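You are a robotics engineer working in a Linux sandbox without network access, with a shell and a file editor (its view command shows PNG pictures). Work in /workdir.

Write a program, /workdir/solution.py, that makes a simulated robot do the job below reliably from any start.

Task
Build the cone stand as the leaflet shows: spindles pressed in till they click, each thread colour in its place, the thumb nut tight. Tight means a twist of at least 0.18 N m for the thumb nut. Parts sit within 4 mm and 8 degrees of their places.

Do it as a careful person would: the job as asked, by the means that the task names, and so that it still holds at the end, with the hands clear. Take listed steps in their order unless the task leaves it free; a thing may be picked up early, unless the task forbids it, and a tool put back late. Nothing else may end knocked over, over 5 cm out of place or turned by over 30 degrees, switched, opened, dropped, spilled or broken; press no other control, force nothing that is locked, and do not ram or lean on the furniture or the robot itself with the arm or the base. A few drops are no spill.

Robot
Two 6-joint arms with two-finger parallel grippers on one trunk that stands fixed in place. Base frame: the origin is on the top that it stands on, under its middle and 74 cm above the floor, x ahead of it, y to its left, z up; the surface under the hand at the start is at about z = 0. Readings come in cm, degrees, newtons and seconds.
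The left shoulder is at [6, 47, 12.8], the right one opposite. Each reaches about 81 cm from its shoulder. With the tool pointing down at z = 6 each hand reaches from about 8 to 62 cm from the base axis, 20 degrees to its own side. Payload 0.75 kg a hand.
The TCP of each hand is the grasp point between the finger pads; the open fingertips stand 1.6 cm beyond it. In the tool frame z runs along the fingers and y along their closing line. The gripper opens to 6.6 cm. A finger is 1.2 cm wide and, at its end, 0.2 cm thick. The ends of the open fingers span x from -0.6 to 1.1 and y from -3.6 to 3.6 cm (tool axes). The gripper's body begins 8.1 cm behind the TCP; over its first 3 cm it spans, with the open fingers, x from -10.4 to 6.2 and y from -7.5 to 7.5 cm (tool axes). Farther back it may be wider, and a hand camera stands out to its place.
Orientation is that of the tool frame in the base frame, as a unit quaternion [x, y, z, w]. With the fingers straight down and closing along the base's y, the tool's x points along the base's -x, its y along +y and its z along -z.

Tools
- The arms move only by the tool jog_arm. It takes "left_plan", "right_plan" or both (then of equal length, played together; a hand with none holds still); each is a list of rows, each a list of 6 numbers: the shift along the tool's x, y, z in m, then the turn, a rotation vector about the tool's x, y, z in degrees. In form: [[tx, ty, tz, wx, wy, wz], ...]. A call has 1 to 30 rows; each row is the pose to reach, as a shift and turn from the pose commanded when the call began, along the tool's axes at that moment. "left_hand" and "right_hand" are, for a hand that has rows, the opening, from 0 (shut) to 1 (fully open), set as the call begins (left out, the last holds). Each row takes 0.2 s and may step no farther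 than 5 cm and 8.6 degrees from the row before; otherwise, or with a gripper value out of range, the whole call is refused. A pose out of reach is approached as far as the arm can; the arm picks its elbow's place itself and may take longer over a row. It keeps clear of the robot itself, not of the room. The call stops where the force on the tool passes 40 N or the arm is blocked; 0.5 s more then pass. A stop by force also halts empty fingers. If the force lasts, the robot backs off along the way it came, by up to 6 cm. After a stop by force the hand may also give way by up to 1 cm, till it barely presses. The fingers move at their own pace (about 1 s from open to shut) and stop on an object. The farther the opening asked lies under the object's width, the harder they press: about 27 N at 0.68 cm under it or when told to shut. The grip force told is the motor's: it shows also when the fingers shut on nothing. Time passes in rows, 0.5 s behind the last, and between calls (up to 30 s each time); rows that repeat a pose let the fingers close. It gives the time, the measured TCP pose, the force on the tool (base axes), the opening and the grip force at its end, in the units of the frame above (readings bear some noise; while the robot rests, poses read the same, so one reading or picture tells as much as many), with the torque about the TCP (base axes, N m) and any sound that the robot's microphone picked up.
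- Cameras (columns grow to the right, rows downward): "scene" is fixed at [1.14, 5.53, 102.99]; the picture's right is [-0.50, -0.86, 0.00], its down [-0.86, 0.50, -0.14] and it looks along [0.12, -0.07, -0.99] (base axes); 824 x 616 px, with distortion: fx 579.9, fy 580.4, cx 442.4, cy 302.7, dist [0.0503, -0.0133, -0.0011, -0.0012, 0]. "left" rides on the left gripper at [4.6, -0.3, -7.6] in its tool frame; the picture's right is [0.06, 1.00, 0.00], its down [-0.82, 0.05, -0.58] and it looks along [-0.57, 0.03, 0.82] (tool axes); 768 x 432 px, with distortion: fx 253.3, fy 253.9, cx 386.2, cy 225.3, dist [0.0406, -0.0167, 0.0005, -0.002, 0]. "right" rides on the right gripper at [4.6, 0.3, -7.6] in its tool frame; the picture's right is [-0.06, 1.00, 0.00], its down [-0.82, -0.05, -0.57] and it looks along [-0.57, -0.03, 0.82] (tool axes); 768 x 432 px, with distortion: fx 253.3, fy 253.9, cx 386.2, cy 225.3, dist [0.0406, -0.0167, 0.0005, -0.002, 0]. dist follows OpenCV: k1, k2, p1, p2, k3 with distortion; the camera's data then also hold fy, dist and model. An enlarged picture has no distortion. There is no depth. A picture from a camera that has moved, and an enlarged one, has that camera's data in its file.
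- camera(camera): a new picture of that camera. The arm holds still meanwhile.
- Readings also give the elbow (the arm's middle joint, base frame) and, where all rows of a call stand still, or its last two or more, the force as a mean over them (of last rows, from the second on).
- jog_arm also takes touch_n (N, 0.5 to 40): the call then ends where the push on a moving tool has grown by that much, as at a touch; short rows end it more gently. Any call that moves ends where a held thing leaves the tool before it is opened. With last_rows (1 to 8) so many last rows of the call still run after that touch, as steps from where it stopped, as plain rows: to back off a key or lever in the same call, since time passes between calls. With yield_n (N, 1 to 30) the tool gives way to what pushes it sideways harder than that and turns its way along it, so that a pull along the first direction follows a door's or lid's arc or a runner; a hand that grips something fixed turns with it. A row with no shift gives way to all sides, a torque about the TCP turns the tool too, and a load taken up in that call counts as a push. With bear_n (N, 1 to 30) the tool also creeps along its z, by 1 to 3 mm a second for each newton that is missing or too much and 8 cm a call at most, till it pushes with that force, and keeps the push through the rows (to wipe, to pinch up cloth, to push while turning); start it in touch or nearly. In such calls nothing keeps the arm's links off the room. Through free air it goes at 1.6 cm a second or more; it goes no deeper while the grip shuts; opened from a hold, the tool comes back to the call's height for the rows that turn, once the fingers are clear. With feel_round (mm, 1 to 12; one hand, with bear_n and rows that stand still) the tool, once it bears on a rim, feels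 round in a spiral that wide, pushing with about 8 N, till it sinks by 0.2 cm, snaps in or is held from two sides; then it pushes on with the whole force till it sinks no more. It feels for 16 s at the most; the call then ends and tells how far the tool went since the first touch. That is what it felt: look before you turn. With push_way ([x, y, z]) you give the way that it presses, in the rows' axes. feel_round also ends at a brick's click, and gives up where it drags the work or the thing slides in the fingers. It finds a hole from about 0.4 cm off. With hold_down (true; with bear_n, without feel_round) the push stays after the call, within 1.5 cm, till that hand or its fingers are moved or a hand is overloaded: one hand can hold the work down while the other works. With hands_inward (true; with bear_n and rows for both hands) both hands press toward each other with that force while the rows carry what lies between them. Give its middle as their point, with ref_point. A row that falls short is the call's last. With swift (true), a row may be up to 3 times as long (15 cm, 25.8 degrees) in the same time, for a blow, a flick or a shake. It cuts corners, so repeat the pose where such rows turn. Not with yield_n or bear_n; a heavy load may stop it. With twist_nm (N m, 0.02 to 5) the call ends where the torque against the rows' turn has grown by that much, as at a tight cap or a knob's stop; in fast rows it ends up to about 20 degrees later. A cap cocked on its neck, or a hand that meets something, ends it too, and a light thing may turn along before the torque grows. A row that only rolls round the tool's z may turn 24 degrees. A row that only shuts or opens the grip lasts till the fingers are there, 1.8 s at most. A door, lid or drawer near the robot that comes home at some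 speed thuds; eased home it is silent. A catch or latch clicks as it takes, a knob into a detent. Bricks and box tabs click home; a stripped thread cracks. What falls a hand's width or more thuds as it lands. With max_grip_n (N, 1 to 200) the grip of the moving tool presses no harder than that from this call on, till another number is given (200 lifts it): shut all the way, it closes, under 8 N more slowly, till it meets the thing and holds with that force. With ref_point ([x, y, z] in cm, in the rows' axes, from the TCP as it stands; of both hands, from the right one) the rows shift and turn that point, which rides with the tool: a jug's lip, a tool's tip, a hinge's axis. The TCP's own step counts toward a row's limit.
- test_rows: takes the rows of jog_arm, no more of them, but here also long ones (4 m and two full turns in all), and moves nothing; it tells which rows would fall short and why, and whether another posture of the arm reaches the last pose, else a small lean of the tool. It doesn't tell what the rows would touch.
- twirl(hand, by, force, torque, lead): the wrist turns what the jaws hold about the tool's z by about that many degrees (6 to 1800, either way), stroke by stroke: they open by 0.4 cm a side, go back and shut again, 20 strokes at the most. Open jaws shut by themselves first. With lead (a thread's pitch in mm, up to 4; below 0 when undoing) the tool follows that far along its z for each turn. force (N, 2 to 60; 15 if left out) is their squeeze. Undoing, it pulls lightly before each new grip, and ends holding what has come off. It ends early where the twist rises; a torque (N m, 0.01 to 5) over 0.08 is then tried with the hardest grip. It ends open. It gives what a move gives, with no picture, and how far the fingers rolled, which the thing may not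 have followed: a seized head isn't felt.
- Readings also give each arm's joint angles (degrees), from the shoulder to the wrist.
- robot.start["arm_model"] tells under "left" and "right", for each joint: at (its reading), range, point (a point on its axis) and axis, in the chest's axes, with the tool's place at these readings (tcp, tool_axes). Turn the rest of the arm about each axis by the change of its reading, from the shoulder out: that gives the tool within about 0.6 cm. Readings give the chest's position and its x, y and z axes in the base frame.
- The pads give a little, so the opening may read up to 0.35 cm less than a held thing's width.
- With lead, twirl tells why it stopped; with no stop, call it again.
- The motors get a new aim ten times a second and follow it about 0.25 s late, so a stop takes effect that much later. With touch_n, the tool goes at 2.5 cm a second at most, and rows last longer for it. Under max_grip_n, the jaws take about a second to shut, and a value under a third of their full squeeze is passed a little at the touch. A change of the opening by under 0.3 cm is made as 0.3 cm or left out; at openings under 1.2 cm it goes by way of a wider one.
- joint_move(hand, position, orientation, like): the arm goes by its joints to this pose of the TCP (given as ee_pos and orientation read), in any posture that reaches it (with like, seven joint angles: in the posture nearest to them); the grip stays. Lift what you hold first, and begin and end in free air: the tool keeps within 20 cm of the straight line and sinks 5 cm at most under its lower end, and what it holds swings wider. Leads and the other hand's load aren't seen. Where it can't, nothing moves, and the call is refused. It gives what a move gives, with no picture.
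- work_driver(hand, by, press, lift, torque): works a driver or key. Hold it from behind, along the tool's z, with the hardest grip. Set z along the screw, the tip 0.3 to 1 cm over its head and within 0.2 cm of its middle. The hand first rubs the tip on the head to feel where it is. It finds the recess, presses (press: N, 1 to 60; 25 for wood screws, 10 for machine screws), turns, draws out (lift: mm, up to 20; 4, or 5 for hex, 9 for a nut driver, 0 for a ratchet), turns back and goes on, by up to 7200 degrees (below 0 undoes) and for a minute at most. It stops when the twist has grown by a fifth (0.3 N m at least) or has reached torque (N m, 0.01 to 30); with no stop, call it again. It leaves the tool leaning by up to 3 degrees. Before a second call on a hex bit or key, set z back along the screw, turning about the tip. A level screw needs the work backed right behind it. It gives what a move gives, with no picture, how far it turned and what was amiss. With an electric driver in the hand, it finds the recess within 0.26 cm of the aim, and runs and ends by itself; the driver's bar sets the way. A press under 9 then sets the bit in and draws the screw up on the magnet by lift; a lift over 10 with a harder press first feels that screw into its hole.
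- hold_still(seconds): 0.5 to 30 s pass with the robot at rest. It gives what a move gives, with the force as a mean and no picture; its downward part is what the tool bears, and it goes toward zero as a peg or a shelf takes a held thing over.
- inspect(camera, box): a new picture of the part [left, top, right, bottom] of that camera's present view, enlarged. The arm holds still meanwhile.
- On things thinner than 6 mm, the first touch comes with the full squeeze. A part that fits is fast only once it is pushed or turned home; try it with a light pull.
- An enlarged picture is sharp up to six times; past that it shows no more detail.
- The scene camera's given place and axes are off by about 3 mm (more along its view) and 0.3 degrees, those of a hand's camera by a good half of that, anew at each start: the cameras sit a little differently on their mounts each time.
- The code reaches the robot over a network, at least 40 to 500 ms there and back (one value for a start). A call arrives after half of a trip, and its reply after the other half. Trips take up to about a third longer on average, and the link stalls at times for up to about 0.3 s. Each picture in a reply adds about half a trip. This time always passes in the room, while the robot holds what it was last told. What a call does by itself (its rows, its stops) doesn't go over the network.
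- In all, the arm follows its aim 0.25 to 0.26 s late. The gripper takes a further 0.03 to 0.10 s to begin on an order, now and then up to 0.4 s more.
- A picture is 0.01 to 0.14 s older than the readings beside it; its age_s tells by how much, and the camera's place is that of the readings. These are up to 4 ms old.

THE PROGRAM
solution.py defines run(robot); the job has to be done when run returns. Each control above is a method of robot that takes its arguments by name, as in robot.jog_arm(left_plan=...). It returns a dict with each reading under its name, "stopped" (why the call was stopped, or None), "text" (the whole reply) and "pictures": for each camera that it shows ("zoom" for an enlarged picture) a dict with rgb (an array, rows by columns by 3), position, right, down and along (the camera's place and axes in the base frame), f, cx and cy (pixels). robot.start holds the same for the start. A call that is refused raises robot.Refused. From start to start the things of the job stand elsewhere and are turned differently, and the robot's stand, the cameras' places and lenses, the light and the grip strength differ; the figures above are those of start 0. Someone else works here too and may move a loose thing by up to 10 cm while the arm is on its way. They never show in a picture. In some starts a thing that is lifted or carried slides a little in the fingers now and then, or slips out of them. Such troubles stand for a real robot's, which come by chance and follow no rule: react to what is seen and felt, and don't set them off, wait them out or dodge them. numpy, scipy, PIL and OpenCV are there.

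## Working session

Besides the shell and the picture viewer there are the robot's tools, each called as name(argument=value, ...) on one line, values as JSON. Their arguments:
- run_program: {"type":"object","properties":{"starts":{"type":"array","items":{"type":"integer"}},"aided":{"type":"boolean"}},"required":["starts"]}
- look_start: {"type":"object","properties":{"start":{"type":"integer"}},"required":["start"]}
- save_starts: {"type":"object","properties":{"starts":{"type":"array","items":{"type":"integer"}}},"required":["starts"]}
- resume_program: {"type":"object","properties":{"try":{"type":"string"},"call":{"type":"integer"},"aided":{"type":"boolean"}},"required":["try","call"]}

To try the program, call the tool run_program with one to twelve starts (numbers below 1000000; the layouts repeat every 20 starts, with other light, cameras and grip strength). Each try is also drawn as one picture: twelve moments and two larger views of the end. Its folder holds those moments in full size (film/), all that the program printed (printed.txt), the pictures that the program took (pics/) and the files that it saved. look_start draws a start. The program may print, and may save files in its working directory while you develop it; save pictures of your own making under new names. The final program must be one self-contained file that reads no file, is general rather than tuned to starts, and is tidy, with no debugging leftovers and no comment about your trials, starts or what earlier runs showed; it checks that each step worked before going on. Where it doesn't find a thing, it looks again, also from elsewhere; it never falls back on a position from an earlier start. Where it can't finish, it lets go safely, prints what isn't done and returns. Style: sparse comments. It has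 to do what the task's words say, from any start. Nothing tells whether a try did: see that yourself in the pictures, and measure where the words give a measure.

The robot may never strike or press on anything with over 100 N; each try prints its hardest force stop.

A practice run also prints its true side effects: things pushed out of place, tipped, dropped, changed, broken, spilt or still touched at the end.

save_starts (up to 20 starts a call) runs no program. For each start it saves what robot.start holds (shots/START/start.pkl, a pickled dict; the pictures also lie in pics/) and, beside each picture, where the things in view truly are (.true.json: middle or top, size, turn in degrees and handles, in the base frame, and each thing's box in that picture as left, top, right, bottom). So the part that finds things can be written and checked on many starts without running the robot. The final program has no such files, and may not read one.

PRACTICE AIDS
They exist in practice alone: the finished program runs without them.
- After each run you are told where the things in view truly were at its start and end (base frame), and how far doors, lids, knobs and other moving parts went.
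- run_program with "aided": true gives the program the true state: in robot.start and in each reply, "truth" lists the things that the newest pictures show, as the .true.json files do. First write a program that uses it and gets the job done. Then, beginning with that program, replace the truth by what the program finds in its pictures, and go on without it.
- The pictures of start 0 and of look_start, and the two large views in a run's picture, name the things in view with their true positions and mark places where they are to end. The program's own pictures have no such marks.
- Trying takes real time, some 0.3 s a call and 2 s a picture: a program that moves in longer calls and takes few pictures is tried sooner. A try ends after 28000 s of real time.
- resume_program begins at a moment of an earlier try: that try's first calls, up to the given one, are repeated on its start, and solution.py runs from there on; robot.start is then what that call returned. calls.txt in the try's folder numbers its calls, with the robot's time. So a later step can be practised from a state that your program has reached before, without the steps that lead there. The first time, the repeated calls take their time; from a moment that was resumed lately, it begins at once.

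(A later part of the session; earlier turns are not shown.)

```bash
cd /workdir; cat src/c_view.py src/e_room.py src/f_cal.py
```

```text
# ---------------------------------------------------------------- pictures

class View:
    def __init__(self, picture):
        self.image = cv2.GaussianBlur(picture['rgb'].astype(np.float32), (0, 0), 0.7)
        self.size = np.array(self.image.shape[1::-1])
        axes = np.column_stack([picture['right'], picture['down'], picture['along']])
        self.T = pose(picture['position'], Rotation.from_matrix(axes).as_matrix())
        self.f = np.array([picture['f'], picture.get('fy', picture['f'])])
        self.centre = np.array([picture['cx'], picture['cy']])
        self.distortion = np.array(picture.get('dist', np.zeros(5)), float)
        self.hand = self.mount = None
        self.rgb = picture['rgb']  #dev

    @property
    def hand_screen(self):
        """The hand that carries the camera, if any."""
        return [(self.hand, self.T @ inv(self.mount), 0.25)] if self.hand else []

    def pixels(self, points):
        """Where points of the camera's frame show."""
        depth = np.maximum(points[..., 2], 1e-3)
        x, y = points[..., 0] / depth, points[..., 1] / depth
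        k1, k2, p1, p2 = self.distortion[:4]
        r2 = np.minimum(x * x + y * y, 3.6)
        gain = 1 + r2 * (k1 + k2 * r2)
        return np.stack([x * gain + 2 * p1 * x * y + p2 * (r2 + 2 * x * x),
                         y * gain + 2 * p2 * x * y + p1 * (r2 + 2 * y * y)], -1) * self.f + self.centre

    def project(self, points):
        return self.pixels(put(inv(self.T), points))

    def shows(self, uv):
        return ((uv > 2) & (uv < self.size - 3)).all(-1)

    def sample(self, uv, image=None):
        uv = uv.astype(np.float32)
        return cv2.remap(self.image if image is None else image, uv[..., 0], uv[..., 1], cv2.INTER_LINEAR,
                         borderMode=cv2.BORDER_REPLICATE)

    def tone(self, name):
        """A map in which a part of that colour stands out from its surroundings by about 1."""
        r, g, b = np.moveaxis(np.log(self.image + 8), 2, 0)
        return {'red': lambda: np.clip(r - np.maximum(g, b), 0.2, 0.6) / 0.25,
                'yellow': lambda: np.clip(np.minimum(r, g) - b - np.maximum(r - g - 0.2, 0), 0.1, 1) / 0.25,
                'blue': lambda: np.maximum(b - np.maximum(r, g), -0.1) / 0.2,
                'teal': lambda: np.maximum(np.minimum(g, b) - r, -0.1) / 0.18,
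                'wood': lambda: (r - b) / 0.25,
                'grey': lambda: (b - r) / 0.25,
                'white': lambda: np.minimum(np.minimum(r, g), b) / 0.2,
                'black': lambda: -np.maximum(np.maximum(r, g), b) / 0.7,
                'steel': lambda: g / 0.2}[name]()

    def trace(self, M, edges):
        """Pixels and outward normals of the edges of a body at M in the camera's frame."""
        points = put(M, edges[:, :3])
        uv = self.pixels(points)
        along, out = (self.pixels(points + 0.01 * edges[:, i:i + 3] @ M[:3, :3].T) - uv for i in (3, 6))
        normal = unit(along)[:, ::-1] * (1, -1)
        return uv, normal * np.where((out * normal).sum(1) < 0, -1, 1)[:, None]

    def seek(self, uv, normal, signs, reach):
        """How far along each normal the likeliest edge lies, and how strong it is."""
        steps = np.arange(-reach - 1.5, reach + 1.51, 0.5)
        spots = uv[:, None] + normal[:, None] * steps[:, None]
        across = normal[:, None, ::-1] * (1, -1)
        colours = sum(self.sample(spots + k * across) for k in (-2, -1, 0, 1, 2)) / 5
        change = colours[:, :-4] - colours[:, 4:]
        strength = norm(change, axis=2) / np.sqrt(colours[:, 2:-2].mean(2) + 20) / 1.6
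        strength *= (change.sum(2) * signs[:, None] >= 0) & self.shows(spots[:, 2:-2])
        a, b, c = strength[:, :-2], strength[:, 1:-1], strength[:, 2:]
        peaks = b * ((b >= a) & (b > c))
        steps = steps[3:-3]
        best = ((np.minimum(peaks, 3) ** 0.7 + 0.01 * peaks) * np.exp(-0.5 * (steps / reach) ** 2)).argmax(1)
        at = np.arange(len(uv)), best
        return steps[best] + 0.25 * (a - c)[at] / np.minimum((a - 2 * b + c)[at], -1e-6), peaks[at]


def in_sight(view, points, screens):
    """Which points show in the view past the screens, each a solid with its pose."""
    seen = view.shows(view.project(points))
    for solid, T, grown in screens + view.hand_screen:
        if seen.any():
            seen[seen] = ~solid.hides(put(inv(T), points[seen]), put(inv(T), view.T[:3, 3]), grown)
    return seen


def edges_in(view, kind, T, screens):
    edges = kind.edges(put(inv(T), view.T[:3, 3]))
    return edges[in_sight(view, put(T, edges[:, :3]), screens)]


def align(links, spreads, reaches, start=0):
    """Finds the small pose changes, within their spreads, that lay model edges on the edges in the pictures.

    A link is a view, edge samples and a function from the changes to the body's pose in that camera's frame.
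    Gives the changes and, for each link, which of its samples were matched.
    """
    size = 6 * len(spreads)
    firmness = 1 / np.r_[np.ravel(spreads), np.full(len(links), 0.4)] ** 2
    state = np.r_[np.zeros(size) + np.ravel(start), np.zeros(len(links))]
    owner = np.concatenate([np.full(len(edges), k) for k, (_, edges, _) in enumerate(links)])

    def changes(x):
        return [nudge(d) for d in x[:size].reshape(-1, 6)]

    for reach in reaches:
        now, tried = changes(state), [changes(state + step) for step in 0.01 * np.eye(size, len(state))]
        rows = []
        for k, (view, edges, place) in enumerate(links):
            if len(edges):
                uv, normal = view.trace(place(now), edges)
                span = max(1.5, round(reach * view.f[0] / np.median(put(place(now), edges[:, :3])[:, 2])))
                slopes = np.zeros((len(edges), len(state)))
                for i, other in enumerate(tried):
                    slopes[:, i] = ((view.pixels(put(place(other), edges[:, :3])) - uv) * normal).sum(1) / 0.01
                slopes[:, size + k] = edges[:, 9]
                offset, strength = view.seek(uv + normal * edges[:, 9:] * state[size + k], normal, edges[:, 9], span)
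                rows.append(np.c_[slopes, offset, strength, np.full(len(edges), span)])
        if not rows:
            return changes(state), [np.zeros(0, bool)] * len(links)
        rows = np.vstack(rows)
        slopes, (offset, strength, span) = rows[:, :-3], rows[:, -3:].T
        step = np.zeros(len(state))
        for share in (1, 0.5, 0.3, 0.2):
            scale = np.maximum(share * span, 0.7)
            weight = np.clip((strength - 0.25) / 0.8, 0, 1) / (1 + ((offset - slopes @ step) / scale) ** 2) ** 2
            step = np.linalg.solve(slopes.T @ (slopes * weight[:, None]) + np.diag(firmness),
                                   slopes.T @ (weight * offset) - firmness * state)
        state += step
    matched = (abs(offset - slopes @ step) < np.maximum(0.6 * span, 1)) & (strength > 0.45)
    DEV.overlay(links, changes(state), matched, owner)  #dev
    return changes(state), [matched[owner == k] for k in range(len(links))]


def share_of(matched):
    return sum(map(np.sum, matched)) / max(sum(map(len, matched)), 14)


def rim_pairs(view, kind, T, width):
    """Pairs of points just inside and just outside the outline of a part at T."""
    eye = put(inv(T), view.T[:3, 3])
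    edges = kind.edges(eye)
    rays = unit(edges[:, :3] - eye)
    out = width * unit(np.cross(rays, edges[:, 3:6]))
    first, second = (kind.solid.hides(edges[:, :3] + side * out + 30 * rays, eye) for side in (-1, 1))
    out, points = (out * np.where(first, 1, -1)[:, None])[first != second], edges[first != second, :3]
    every = slice(None, None, len(points) // 45 + 1)
    return put(T, (points - out)[every]), put(T, (points + out)[every])


def scan(view, kind, poses, radius, step=0.35):
    """Places within a radius of the poses where the outline of a part shows by its colour: (score, pose), best first."""
    tone = view.tone(kind.tone)
    found = []
    for T in poses:
        cells = max(1, int(min(radius, 0.06 * norm(T[:3, 3] - view.T[:3, 3])) / step))
        grid = step * box(range(-cells, cells + 1), range(-cells, cells + 1), (0,))
        pitch = (2 * cells + 1) * step
        tiles = range(-round(radius / pitch - 0.01), round(radius / pitch - 0.01) + 1)
        peaks = []
        for shift in pitch * box(tiles, tiles, (0,)):
            tile = pose(shift) @ T
            if not view.shows(view.project(put(tile, kind.solid.corners))).any():
                continue
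            inner, outer = (view.project(p + grid[:, None]) for p in rim_pairs(view, kind, tile, max(step, 0.3)))
            if inner.shape[1] < 6:
                continue
            contrast = view.sample(inner, tone) - view.sample(outer, tone)
            contrast = np.tanh(1.3 * np.maximum(abs(contrast) if kind.tone == 'steel' else contrast, -0.3))
            score = np.where(view.shows(inner) & view.shows(outer), contrast, 0.3).mean(1)
            top = cv2.dilate(score.reshape(2 * cells + 1, -1), np.ones((5, 5))).ravel()
            peaks += [(score[k], shift + grid[k]) for k in np.flatnonzero((score >= top) & (score > 0.42))]
        kept = []
        for score, shift in sorted(peaks, key=lambda pair: -pair[0])[:150]:
            if all(norm(shift - other) > 2 for other in kept):
                kept.append(shift)
                found.append((score, pose(shift) @ T))
    return sorted(found, key=lambda pair: -pair[0])


# ---------------------------------------------------------------- the room and ways through it

SWEEP = np.array([1, 1, 1, 0.5, 0.5, 0.4])


def explore(start, goal, advance):
    """Grows a tree of free moves from each end, toward random postures, till they meet. Gives waypoints or None."""
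    random, trees = np.random.default_rng(), ([[start]], [[goal]])
    low, high = np.maximum(np.minimum(start, goal) - 35, LOWEST), np.minimum(np.maximum(start, goal) + 35, HIGHEST)
    for count in range(500):
        target, tips = random.uniform(low, high), [None, None]
        for side in (count % 2, 1 - count % 2):
            near = min(trees[side], key=lambda branch: norm((branch[-1] - target) * SWEEP))
            target = advance(near[-1], target)
            tips[side] = near + [target]
            trees[side].append(tips[side])
        if np.allclose(tips[0][-1], tips[1][-1]):
            way, short = tips[0] + tips[1][-2::-1], [start]
            while len(way) > 1:
                way = way[next((k for k in range(len(way) - 1, 1, -1) if np.allclose(advance(way[0], way[k]), way[k])), 1):]
                short.append(way[0])
            DEV.note('  explored', count, len(short))  #dev
            return short


class Room:
    """The arms and everything they must keep clear of."""

    def __init__(self, robot):
        self.robot = robot
        self.arms = [Arm(robot, 'left'), Arm(robot, 'right')]
        self.things, self.mat = [], None
        self.misses = []  # kinds and places at which a close look found nothing
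        self.scene_shift = np.zeros(3)
        self.furniture = [(TRUNK, np.eye(4))] + [(ARM_FOOT, pose(arm.shoulder * (1, 1, 0))) for arm in self.arms]

    def other(self, arm):
        return self.arms[arm is self.arms[0]]

    def all(self, kind):
        return [thing for thing in self.things if thing.kind is kind]

    @property
    def base(self):
        return self.all(BASE)[0]

    def riders(self, carrier):
        return [each for thing in self.things if thing.carrier is carrier for each in [thing] + self.riders(thing)]

    def loose(self, kind):
        return [thing for thing in self.all(kind) if thing not in self.riders(self.base)]

    def move(self, thing, T):
        change = T @ inv(thing.T)
        for each in [thing] + self.riders(thing):
            each.T = change @ each.T

    def off_mat(self, point):
        """How far the point lies outside the mat's rim."""
        return (abs(put(inv(self.mat.T), point)[:2]) - BOARD.solid.high[:2]).max() if self.mat else 0

    def scene(self):
        reply = self.robot.camera(camera='scene')
        DEV.truth = reply.get('truth', [])  #dev
        view = View(reply['pictures']['scene'])
        view.T = pose(self.scene_shift) @ view.T
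        return view

    def screens(self, but=()):
        return ([(thing.kind.solid, thing.T, 0.1) for thing in self.things if thing not in but]
                + [screen for arm in self.arms if arm not in but for screen in arm.screens()] + [(TRUNK, np.eye(4), 0.3)])

    def solids(self, but=()):
        return (self.furniture + ([(RESTS, self.mat.T), (CLUTTER, self.mat.T)] if self.mat else [])
                + [(thing.kind.solid, thing.T) for thing in self.things if thing not in but])

    def taken(self, point, but=()):
        return any(solid.distance(T, point[None]) < 0.3 for solid, T in self.solids(but) if solid not in (RESTS, CLUTTER))

    def cloud(self, arm=None, but=()):
        """Surface points of all things, and of the arm that is not this one."""
        points = [put(T, solid.cloud) for solid, T in self.solids(but)]
        return np.vstack(points + [self.other(arm).cloud()] if arm else points)

    def clearance(self, arm, u, gap, cloud, load=None, floor=MAT):
        """The room left round the arm at u, and round its load: a solid with the tool's pose in its frame."""
        T, hand = arm.tool_at(u), hand_solid(round(gap, 1))
        heights = put(T, hand.corners)[:, 2] - floor
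        high = cloud[cloud[:, 2] > 9]
        room = [hand.distance(T, cloud, HAND_MARGINS), heights[2 * len(FINGER):].min() - 1,
                heights.min() + 0.6, arm.elbow_room(u) + 2.2, norm(high[:, None] - arm.bones(u)[-6:], axis=2).min() - 4.5]
        if load:
            solid, at = load[0], T @ inv(load[1])
            room += [solid.distance(at, cloud), put(at, solid.corners)[:, 2].min() - floor]
        return min(room)

    def route(self, arm, goal):
        """Joint waypoints to the goal: up, over and down as low as leaves room, else any way round."""
        cloud, start = self.cloud(arm, [arm.held]), arm.u
        ends = [(arm.forward(u)[:3, 3], self.clearance(arm, u, arm.gap, cloud, arm.load)) for u in (start, goal)]

        def lifted(u, height, farthest):
            out = min(wrist_point(u)[0], farthest, np.sqrt(max(59.5 ** 2 - height ** 2, 0)))
            while arm.elbow_room(np.r_[u[0], fold(out, height)]) < 0.5:
                out += 1
            shift = put(spin(u[0]), (out - wrist_point(u)[0], 0, height - wrist_point(u)[1]))
            return np.clip(arm.inverse(pose(shift) @ arm.forward(u)), LOWEST, HIGHEST)

        def advance(a, b, room):
            """The last posture on the way from a to b that leaves the room, or near the ends nearly as much as they do."""
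            for u in np.linspace(a, b, int(abs((b - a) * SWEEP).max() / 1.6) + 2)[1:]:
                wanted = min(room, *(spare - 0.3 + 0.05 * room * norm(arm.forward(u)[:3, 3] - end) for end, spare in ends))
                if self.clearance(arm, u, arm.gap, cloud, arm.load) < wanted or wrist_point(u)[1] > 52:
                    break
                a = u
            return a

        ways = [[start, goal]]
        for farthest, rise in [(60, rise) for rise in (0, 3, 7, 12, 18)] + [(38, rise) for rise in (3, 10, 20)]:
            height = min(max(wrist_point(u)[1] for u in (start, goal)) + rise, 48)
            ways.append([start] + [lifted(u, height, out) for u, out in (
                (start, 60), (start, farthest), (goal, farthest), (goal, 60))] + [goal])
        for room, way in product((2.4, 1.6), ways):
            if all(np.allclose(advance(a, b, room), b) for a, b in zip(way, way[1:])):
                return way
        DEV.note('explore', np.array([e[1] for e in ends]))  #dev
        return explore(start, goal, lambda a, b: advance(a, b, 1.6))

    def travel(self, arm, goal, gap=None, alone=False):
        """Moves through free air to a tool pose or to joint readings. An idle arm in the way is parked first."""
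        if np.shape(goal) == (4, 4):
            if norm(goal[:3, 3] - arm.tool[:3, 3]) > 8:
                arm.fix = np.eye(4)
            goal = arm.joints_for(goal)
        other = self.other(arm)
        alone = alone or other.held or other.pushed is not None
        if not alone and self.clearance(arm, goal, WIDEST, other.cloud(), arm.load, -9) < 2:
            self.park(other, True)
        way = self.route(arm, goal)
        if way is None and not alone and self.park(other, True):
            way = self.route(arm, goal)
        if way is None:
            raise Trouble('no free way for the %s arm' % arm.name)
        way = np.array(way)
        along = np.r_[0, np.cumsum(norm(np.diff(way, axis=0), axis=1) + 1e-6)]
        path = arm.paced(lambda s: np.array([np.interp(s * along[-1], along, joint) for joint in way.T]), 3.0)
        stopped = arm.play(path, gap)
        if stopped or norm(arm.forward(arm.u)[:3, 3] - arm.forward(goal)[:3, 3]) > 2:
            DEV.note('travel', arm.reply['text'])  #dev
            raise Trouble('the %s arm did not get there: %s' % (arm.name, stopped))

    def park(self, arm, alone=False):
        if abs(arm.u - arm.home).max() > 5:
            self.travel(arm, arm.home, alone=alone)
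            return True


# ---------------------------------------------------------------- calibration

def fit_fingers(arm, view):
    """Places the camera on the hand by where the fingers show."""
    changes, (matched,) = align([(view, finger_edges(arm.gap), lambda D: inv(arm.told_mount) @ D[0])],
                                [(0.2, 0.2, 0.25, 0.1, 0.1, 0.1)], (0.5, 0.35, 0.2, 0.1, 0.08))
    if matched.mean() > 0.6:
        arm.mount = pose(-changes[0][:3, 3]) @ arm.told_mount
    DEV.note('fingers', arm.name, changes[0][:3, 3], matched.mean())  #dev


def sighting(arm, target, heading, tilt, distance, off_axis=16):
    """The tool pose from which the camera sees the target just over the fingertips."""
    R = lean(heading, tilt)
    return pose(target - put(R, arm.mount[:3, 3] + distance * spin(-off_axis, 1)[:3, 2]), R)


def find_camera(room, arm, view, base, slack):
    """The camera's true pose from a picture of the base, when it may be turned by up to slack degrees."""
    tone = cv2.GaussianBlur(view.tone('white'), (0, 0), 1.5)
    rim = BASE.fixed[(BASE.fixed[:, 9] == 1)]
    inner, outer = (put(inv(view.T) @ base.T, rim[:, :3] + side * 0.4 * rim[:, 6:9]) for side in (-1, 1))
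    sweep = np.arange(-slack, slack + 0.1, 0.7)
    turns = turn(box(sweep, sweep, np.linspace(-slack, slack, 7) * 0.7))
    fingers = np.zeros(tone.shape, np.float32)
    for finger in np.split(hand_solid(round(arm.gap, 1)).corners[:2 * len(FINGER)], 2):
        corners = put(inv(arm.mount), finger[finger[:, 2] > -6])
        cv2.fillConvexPoly(fingers, cv2.convexHull(view.pixels(corners).astype(np.int32)), 1)
    inner, outer = (view.pixels(np.einsum('kij,nj->kni', turns, points)) for points in (inner, outer))
    clear = view.shows(outer) & (view.sample(inner, fingers) + view.sample(outer, fingers) == 0)
    scores = np.where(clear, np.tanh(view.sample(inner, tone) - view.sample(outer, tone)), 0.4).mean(1)
    view.T = view.T @ pose(R=turns[scores.argmax()].T)
    for spread, reaches in ((1.5, (1.0, 0.7, 0.5, 0.3)), (0.7, (0.3, 0.2, 0.15))):
        M = inv(view.T) @ base.T
        edges = edges_in(view, BASE, base.T, room.screens([base, arm]))
        changes, (matched,) = align([(view, edges, lambda D: inv(D[0]) @ M)], [spread * np.array([1, 1, 1, 3, 3, 3])], reaches)
        view.T = view.T @ changes[0]
    return view.T, matched


def calibrate(room, arm):
    """Learns the joints' offsets from pictures of the base, and gives these."""
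    base = room.base
    target = put(base.T, (0, 0, PLATE))
    outward = heading_of(target - arm.shoulder)
    seen, views = [], []

    def misfit(x):
        errors = [x[:6] / 2.5, x[6:] / (0.9, 0.9, 0.3)]
        for u, T, distance in seen:
            error = inv(T) @ pose(x[6:]) @ arm.forward(u + x[:6]) @ arm.mount
            errors += [error[:3, 3] / 0.3, angles(error) / 0.5, (put(error, (0, 0, distance)) - (0, 0, distance)) / 0.15]
        return np.concatenate(errors)

    for swing, tilt, distance, off_axis in ((0, 15, 30, 22), (55, 10, 25, 18), (0, 42, 27, 16), (-50, 25, 27, 18),
                                            (15, 8, 38, 40), (25, 25, 30, 18), (-25, 15, 32, 25)):
        T = sighting(arm, target, outward + swing * arm.side, tilt, distance, off_axis)
        u = arm.joints_for(T)
        if len(seen) == 5 or not arm.reaches(u) or room.clearance(arm, u, WIDEST, room.cloud(arm)) < 2.5:
            continue
        room.travel(arm, T, WIDEST)
        view = arm.look()
        if not seen:
            fit_fingers(arm, view)
            view.T, view.mount = arm.tool @ arm.mount, arm.mount
        T, matched = find_camera(room, arm, view, base, 8 if len(seen) < 1 else 4)
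        DEV.note('cal', arm.name, swing, tilt, matched.mean(), matched.sum(), (T - arm.tool @ arm.mount)[:3, 3], angles(T @ inv(arm.tool @ arm.mount)))  #dev
        if matched.sum() > 45 and matched.mean() > 0.5:
            seen.append((arm.u, T, distance))
            views.append(view)
            x = least_squares(misfit, np.zeros(9), loss='soft_l1').x
            arm.offsets, arm.shift = x[:6], x[6:]
    DEV.note('offsets', arm.name, arm.offsets, arm.shift)  #dev
    DEV.keep('cal', (arm.name, seen, arm.mount))  #dev
    if len(seen) < 3:
        raise Trouble('the %s camera does not find the base' % arm.name)
    return views
```

```bash
cd /workdir; cat src/g_find.py src/h_pick.py
```

```text
# ---------------------------------------------------------------- finding things

def resting(kind, place, yaw, fallen=False, floor=MAT):
    """The pose of a part with its middle over the place, standing or on its side."""
    R = spin(yaw)
    if fallen:
        z0, r0, z1, r1, _ = kind.flanks[0]
        R = R @ spin(90 + np.degrees(np.arctan2(r0 - r1, z1 - z0)), 0)
    T = R @ pose(-kind.solid.middle)
    return pose((*place[:2], floor - put(T, kind.solid.corners)[:, 2].min())) @ T


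def refine(view, kind, T, screens, rise=0.3, tilt=0.5, reaches=(0.6, 0.4, 0.25, 0.15)):
    """Fits a part's edges, starting from T. Gives its pose, the share of edges that match and their number."""
    middle = put(T, kind.solid.middle)
    changes, (matched,) = align([(view, edges_in(view, kind, T, screens), lambda D: inv(view.T) @ about(middle, D[0]) @ T)],
                                [(0.6, 0.6, rise, tilt, tilt, 0.01 if kind.round and T[2, 2] > 0.9 else 5)], reaches)
    return about(middle, changes[0]) @ T, matched.sum() / max(len(matched), 12), matched.sum()


def spot(room, view, kind, poses, radius, but=()):
    """The likeliest part of that kind round the poses that is not known yet: its merit and its pose."""
    def doubt(T):
        middle = put(T, kind.solid.middle)
        missed = sum(other is kind and norm(place - middle) < 2.5 for other, place in room.misses)
        return np.clip(0.02 * (room.off_mat(middle) - 4), 0, 0.15) + 0.08 * missed

    screens, found = room.screens(but), []
    step = 0.6 if norm(kind.solid.high - kind.solid.low) > 16 and kind is not MAST else 0.35
    scanned = sorted(scan(view, kind, poses, radius, step)[:400], key=lambda pair: 2 * doubt(pair[1]) - pair[0])
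    for score, T in [(0.7, T) for T in poses if radius < 5] + scanned:
        if len(found) == 6:
            break
        if room.taken(put(T, kind.solid.middle), but) or in_sight(view, put(T, kind.fixed[::3, :3]), screens).mean() < 0.4:
            continue
        rise, tilt = (0.05, 0.1) if kind is SPINDLE else (0.3, 3 if kind.round else 0.1)
        T, share, _ = refine(view, kind, T, screens, rise, tilt)
        found.append(((score + share) / 2 - doubt(T), T))
    DEV.cands = np.array([f[0] for f in sorted(found, key=lambda pair: -pair[0])])  #dev
    return likeliest(found)


def likeliest(found):
    return max(found, key=lambda pair: pair[0], default=(0, None))


PARTS = [('base', BASE, 1), ('leaflet', LEAFLET, 1), ('spindle block', BLOCK, 1), ('red cone', CONES[0], 1),
         ('yellow cone', CONES[1], 1), ('blue cone', CONES[2], 1), ('guide bar', BAR, 1), ('foam pad', PAD, 3),
         ('cone holder', HOLDER, 3), ('mast', MAST, 1), ('thumb nut', NUT, 1)]


def stances(kind, place, any_way=False, floor=MAT):
    """The ways in which a part may rest at the place: as laid out, or in any way."""
    if kind is LEAFLET:
        return [resting(kind, place, 0, floor=0)]
    if not any_way:
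        yaws = (0,) if kind.round or kind is BLOCK else (0, 180)
        return [resting(kind, place, yaw, kind is MAST, floor + 0.7 * (kind is MAST)) for yaw in yaws]
    if kind.round:
        fallen = range(0, 180 if kind is SPINDLE else 360, 12) if kind.flanks else ()
        return [resting(kind, place, 0, floor=floor)] + [resting(kind, place, yaw, True, floor) for yaw in fallen]
    return [resting(kind, place, yaw, kind is MAST, floor) for yaw in range(0, 360, 5)]


def survey(room, views, least, any_way=False, parts=PARTS):
    """Adds the parts that are still unknown and show in the views. Gives the names of those that stay unknown."""
    missing = []
    for name, kind, count in parts:
        for _ in range(count - len(room.all(kind))):
            place, radius = ((50, 0), 18) if kind is LEAFLET else ((26, 0), 42)
            merit, T = likeliest([spot(room, view, kind, stances(kind, place, any_way), radius) for view in views])
            if merit < least:
                missing.append(name)
                break
            DEV.note('found', name, merit, put(T, kind.solid.middle), heading_of(T[:3, 0]), DEV.cands[:3])  #dev
            room.things.append(Thing(name, kind, T))
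            if kind is BLOCK:
                block = room.things[-1]
                room.things += [Thing('spindle', SPINDLE, block.T @ pose((0, y, 0.5)), block) for y in (-4.8, 0, 4.8)]
    return missing


def overview(room, arm):
    """Pictures of the arm's side of the table by its own camera."""
    for x, y, distance in ((32, 24, 32), (12, 22, 32), (38, 5, 34)):
        target = np.array([x, y * arm.side, 0])
        poses = [sighting(arm, target, heading, tilt, distance) for heading in range(0, 360, 20) for tilt in (0, 15, 30)]
        cloud = room.cloud(arm)
        for T in sorted(poses, key=lambda T: arm.strain(T) + T[2, 2] * 4)[:12]:
            if arm.strain(T) < 9 and room.clearance(arm, arm.joints_for(T), WIDEST, cloud) > 2:
                room.travel(arm, T, WIDEST)
                yield arm.look()
                break


def refresh(room, view):
    """Follows the loose things that have been moved, as far as the view shows them."""
    held = [arm.held for arm in room.arms]
    for thing in room.things:
        if thing.carrier or thing in held or thing.kind is LEAFLET:
            continue
        screens, own = room.screens([thing]), [thing] + room.riders(thing)
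        if in_sight(view, put(thing.T, thing.kind.fixed[:, :3]), screens).mean() < 0.5:
            continue
        if refine(view, thing.kind, thing.T, screens, reaches=(0.6, 0.4, 0.25))[1] > 0.5:
            continue
        turns = [0] if thing.kind.round and thing.T[2, 2] > 0.9 else range(-30, 31, 6)
        merit, T = spot(room, view, thing.kind, [about(thing.middle, spin(a)) @ thing.T for a in turns], 12, own)
        DEV.note('refresh', thing.name, merit, T is not None and (T - thing.T)[:3, 3])  #dev
        if merit > 0.72 and norm(put(T, thing.kind.solid.middle) - thing.middle) > 1.5:
            room.move(thing, T)


def looks_round(room):
    """Pictures of the table: by the scene camera with the arms out of the way, then by the free hands' cameras."""
    for arm in room.arms:
        room.park(arm)
    yield room.scene()
    for arm in room.arms:
        if not arm.held:
            yield from overview(room, arm)
            room.park(arm)


def look_again(room, thing):
    """Finds a thing that has been moved or has fallen, on the mat or on the base."""
    kind, own, best = thing.kind, [thing] + room.riders(thing), (0, None)
    searches = [([thing.T], 2), (stances(kind, room.mat.middle), 42), (stances(kind, thing.middle, True), 12)]
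    if kind is not BASE:
        searches += [(stances(kind, room.base.middle, True, room.base.T[2, 3] + PLATE), 12), (stances(kind, room.mat.middle, True), 42)]
    for count, view in enumerate(looks_round(room)):
        refresh(room, view)
        for poses, radius in searches:
            best = likeliest([best, spot(room, view, kind, poses, radius, own)])
            DEV.note('again', thing.name, radius, len(poses), DEV.cands, best[0] and put(best[1], kind.solid.middle), best[0] and best[1][:3, 2])  #dev
            if best[0] > 0.84:
                break
        if best[0] > 0.8 - 0.03 * count:
            break
    if best[0] > 0.55 and (kind is not BASE or norm((best[1] - thing.T)[:2]) > 1.5):
        room.move(thing, best[1])


# ---------------------------------------------------------------- grasping

PINCH = np.array([0.45, 0, 0.9])
HOVER = 5.5


class Grip:
    """A way to hold a part: the tool's pose in the part's frame."""

    def __init__(self, kind, point, width, heading, tilt, cost):
        self.T = pose(point) @ lean(heading, tilt) @ pose(-PINCH)
        self.T = raised(self.T, max(0, (0.5 if kind is NUT else 0.25) - put(self.T, FINGER)[:, 2].min()))
        self.centred = norm(point[:2]) < 1
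        self.width, self.cost = width, cost + (abs(tilt) / 30) ** 1.5 + (tilt < 0)
        self.openings = {min(width + 1.3, WIDEST): 1.5, min(width + 2.2, WIDEST): 0}
        self.fits = hand_solid(round(max(self.openings), 1)).distance(self.T, kind.solid.cloud, HAND_MARGINS) > 0.15


@lru_cache(None)
def grips(kind):
    tilts = (0, 10, 20, 28, 35, 42, 50, 57, 64, 70, -10, -20, -30, -40, -50, -60) + (78, 86, -70, -80) * (kind is MAST)
    if kind is BAR:
        spots = [((0, 0, 0.6), 2.6, 0, 0), ((-3.5, 0, 0.6), 1.3, 0, 0)]
        spots += [((-6.4, y, 0.6), 1.8, 90, abs(y) / 4) for y in (-2.8, 2.8, -6.8, 6.8)]
        found = [Grip(kind, point, width, heading + back, tilt, cost)
                 for point, width, heading, cost in spots for back in (0, 180) for tilt in tilts]
    else:
        heights, width = {SPINDLE: ((4.0, 5.5, 7.0), 1.0), PAD: ((0.5,), 5.6), HOLDER: ((3.2,), 2.9), MAST: ((13.5, 12, 15, 17), 1.4),
                          NUT: ((1.0,), 2.6)}.get(kind, ((6.6,), 4.4))
        found = [Grip(kind, (0, 0, height), width, 0, tilt, k) for k, height in enumerate(heights) for tilt in tilts]
    return [grip for grip in found if grip.fits]


def floor_under(thing):
    return min(thing.corners[:, 2].min(), MAT)


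def pick_poses(thing, grip):
    """The poses of the tool for a grip, each with the pose from which it comes."""
    floor = floor_under(thing)
    for S in thing.kind.spins:
        T = thing.T @ S @ grip.T
        if T[2, 2] < -0.3 and abs(T[2, 1]) < 0.3:
            T = raised(T, np.clip(floor + 0.2 - put(T, FINGER)[:, 2].min(), 0, 0.6))
            yield T, T @ pose((0, 0, -HOVER)), raised(T, 3.5)


class Seat:
    """Where a part goes: its pose on a carrier, and how far it slides on from the mouth."""

    def __init__(self, carrier, place, entry, drops=(0.0,)):
        self.carrier, self.place, self.entry, self.drops = carrier, place, entry, drops

    @property
    def T(self):
        return self.carrier.T @ self.place

    def above(self, T, height):
        return pose(height * self.carrier.T[:3, 2]) @ T

    def height_of(self, thing):
        return (thing.T[:3, 3] - self.T[:3, 3]) @ self.carrier.T[:3, 2]


def place_poses(kind, seat, grasp, drop=0.0):
    """The seated poses of the tool, each with the poses that it passes."""
    for S in kind.spins:
        T = seat.T @ S @ grasp
        yield seat.above(T, drop), seat.above(T, seat.entry + 2), seat.above(T, drop) @ pose((0, 0, -4))


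def easiest(room, arm, options, opening, cloud, floor, limit=np.inf):
    """The option, a list of poses, with least strain and most room: (cost, its first pose)."""
    best = limit, None
    for strain, poses in options:
        if strain >= best[0]:
            break
        clear = 9
        for T in poses:
            clear = min(clear, room.clearance(arm, arm.joints_for(T), opening, cloud, floor=floor))
            if clear < 0.3:
                break
        if clear >= 0.3 and strain + 3 * max(0, 0.8 - clear) < best[0]:
            best = strain + 3 * max(0, 0.8 - clear), poses[0]
    return best


def by_strain(arm, options):
    options = [(max(arm.strain(T) for T in poses), poses) for poses in options]
    return sorted((option for option in options if option[0] < np.inf), key=lambda option: option[0])


def placing(room, arm, kind, seat, grasp, opening, cloud, limit=np.inf):
    """The best way to seat a part: (cost, the tool's seated pose, the height over it at which to let go)."""
    best = limit, None, 0
    for drop in seat.drops:
        options = by_strain(arm, place_poses(kind, seat, grasp, drop))
        cost, T = easiest(room, arm, options, opening, cloud, MAT - 0.2, best[0] - drop)
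        if T is not None:
            best = cost + drop, seat.above(T, -drop), drop
    return best


def plan(room, things, seat, limit):
    """The best way under the limit to take one of the things to the seat: its cost and (thing, arm, grip, opening, pose)."""
    kind, clouds = things[0].kind, {thing: room.cloud(but=[thing]) for thing in things}
    choices = []
    for arm, grip in product(room.arms, [grip for grip in grips(kind) if grip.cost < limit and (grip.centred or not seat.entry)]):
        places = by_strain(arm, place_poses(kind, seat, grip.T))
        for thing in things if places else ():
            picks = by_strain(arm, pick_poses(thing, grip))
            for opening, extra in grip.openings.items() if picks else ():
                choices.append((grip.cost + extra + picks[0][0] + places[0][0], thing, arm, grip, opening, picks))
    best = None
    for bound, thing, arm, grip, opening, picks in sorted(choices, key=lambda choice: choice[0]):
        if bound >= limit:
            break
        cost = grip.cost + grip.openings[opening]
        more, T = easiest(room, arm, picks, opening, clouds[thing], floor_under(thing), limit - cost)
        if T is not None:
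            cost += more
            more, at, _ = placing(room, arm, kind, seat, grip.T, min(grip.width + 1, WIDEST), clouds[thing], limit - cost)
            if at is not None:
                limit, best = cost + more, (thing, arm, grip, opening, T)
    return limit, best


def free_places(room, thing):
    """Seats on the mat with room for the thing, the roomiest and nearest first."""
    kind, cloud = thing.kind, put(inv(room.mat.T), room.cloud(but=[thing]))
    cloud = cloud[cloud[:, 2] < 3]
    fallen = kind in (SPINDLE, MAST)
    places = []
    for yaw in range(0, 360, 30) if fallen or not kind.round else [0]:
        stance = resting(kind, (0, 0), yaw, fallen)
        half = abs(put(stance, kind.solid.corners)[:, :2]).max(0)
        for place in box(range(-12, 13, 3), range(-30, 31, 3), (0,)):
            T = pose(place) @ stance
            if (abs(place[:2]) + np.minimum(half, 4) < BOARD.solid.high[:2] - 0.5).all():
                spare = kind.solid.distance(T, cloud)
                if spare > 1.5 and not room.taken(put(room.mat.T, place + 1.5 * UP), [thing]):
                    places.append((norm((put(room.mat.T, place) - thing.middle)[:2]) - 10 * spare, T))
    return [Seat(room.mat, T, 0) for _, T in sorted(places, key=lambda pair: pair[0])]


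@contextmanager
def supposing(poses):
    present = {thing: thing.T for thing in poses}
    for thing in poses:
        thing.T = poses[thing]
    yield
    for thing in poses:
        thing.T = present[thing]


def stopover(room, thing, seat, later=()):
    """A place to which the thing can be taken now, and from which to its seat when things stand as they will later."""
    places = free_places(room, thing)
    best = 30, None
    for batch in (places[k::len(places) // 30 + 1] for k in range(len(places) // 30 + 1)):
        onward = []
        for place in batch:
            with supposing({**dict(later), thing: place.T}):
                onward.append(plan(room, [thing], seat, 12)[0])
        for k in np.argsort(np.floor(onward), kind='stable')[:sum(np.array(onward) < 12)][:12]:
            cost, way = plan(room, [thing], batch[k], best[0] - onward[k] - 1)
            if way:
                best = cost + onward[k], batch[k]
        if best[1]:
            DEV.cost = best[0]  #dev
            return best[1]


def settled(view, kind, T, floor):
    """The level pose on the floor that looks most like T from the camera."""
    middle = put(T, kind.solid.middle)
    if T[2, 2] > 0.8 or not kind.round:
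        axis = T[:3, abs(T[2, :3]).argmax()]
        axis = axis * np.sign(axis[2])
        T = about(middle, pose(R=turn(unit(np.cross(axis, UP)) * angle_of(axis, UP)))) @ T
    ray = middle - view.T[:3, 3]
    return pose(ray * (floor - put(T, kind.solid.corners)[:, 2].min()) / ray[2]) @ T


def locate(room, arm, thing):
    """Finds the thing again with the hand's camera; whether it did."""
    kind, screens, floor = thing.kind, room.screens([thing]), thing.corners[:, 2].min()
    for radius in (4 if kind is MAST else 2.5, 13):
        near = (thing.corners[:, None] + box((-2.5, 2.5), (-2.5, 2.5), (0,))).reshape(-1, 3)
        view = arm.look(near if radius < 5 else None)
        poses = [thing.T] + [thing.T @ about(kind.solid.middle, spin(180, 0))] * (kind is MAST)
        merit, seen = spot(room, view, kind, poses, radius, [thing])
        if merit > 0.45:
            slim, reaches = kind in (SPINDLE, MAST), (0.4, 0.25, 0.12, 0.08)
            T, share, _ = refine(view, kind, settled(view, kind, seen, floor), screens, 0.05 if slim else 0.2, 0.1, reaches)
            tilted, better, _ = refine(view, kind, seen, screens, 0.4, 8, reaches)
            DEV.note('locate', thing.name, merit, np.array([share, better]), 'moved', (T - thing.T)[:3, 3], 'z', T[2, 3], 'free', angle_of(tilted[:3, 2], UP), (tilted - T)[:3, 3])  #dev
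            on_rim = abs(room.off_mat(T[:3, 3])) < kind.solid.high[1] + 1.5
            if better > share + (0.07 if on_rim else 0.2) and not slim:
                T, share = tilted, better
            refine(view, kind, T, screens, 0.01, 0.01, (0.08,)); DEV.shot(thing.name)  #dev
            if share > 0.5:
                thing.T = T
                return True
    room.misses.append((kind, thing.middle))
    thing.carrier = None
    return False


def pick(room, things, seat):
    """Takes one of the things with a grip that suits the seat. Gives the arm, or None if there is no such grip."""
    for attempt in range(4):
        cost, choice = plan(room, things, seat, 20)
        if not choice:
            return None
        thing, arm, grip, opening, T = choice
        DEV.note('plan', thing.name, arm.name, cost, opening, 'tilt', angle_of(grip.T[:3, 2], -UP), 'at', put(grip.T, PINCH), arm.joints_for(T))  #dev
        room.travel(arm, T @ pose((0, 0, -HOVER)), opening)
        before, middle = thing.T, thing.middle
        if not locate(room, arm, thing):
            raise Lost(thing)
        T = thing.T @ inv(before) @ T
        if norm(thing.middle - middle) < 1.3 and norm(angles(thing.T @ inv(before))) < 5 + 4 * attempt and arm.strain(T) < np.inf:
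            break
    else:
        raise Trouble('the %s does not keep still' % thing.name)
    arm.slide(T @ pose((0, 0, -2.2)))
    arm.trim(T @ pose((0, 0, -2.2)), PINCH, 0.2, 1)
    arm.slide(T, 0.7)
    arm.trim(T, PINCH, 0.1, 3)
    arm.jaws(0, max_grip_n=6 if thing.kind is PAD else 200)
    DEV.note('grip', thing.name, arm.gap, grip.width, put(inv(T), put(arm.tool, PINCH)) - PINCH, arm.reply[arm.name + '_grasp_force'])  #dev
    if not grip.width - 0.7 < arm.gap < grip.width + 0.5:
        arm.jaws(opening)
        arm.slide(T @ pose((0, 0, -HOVER)))
        raise Trouble('the fingers missed the %s' % thing.name)
    miss = put(inv(T), put(arm.tool, PINCH)) - PINCH
    arm.held, arm.grasp, arm.width = thing, inv(thing.T) @ T @ pose(miss * (1, 0, 1)), arm.gap
    thing.carrier = None
    arm.slide(raised(arm.tool, 3.5), 1.0)
    return arm
```

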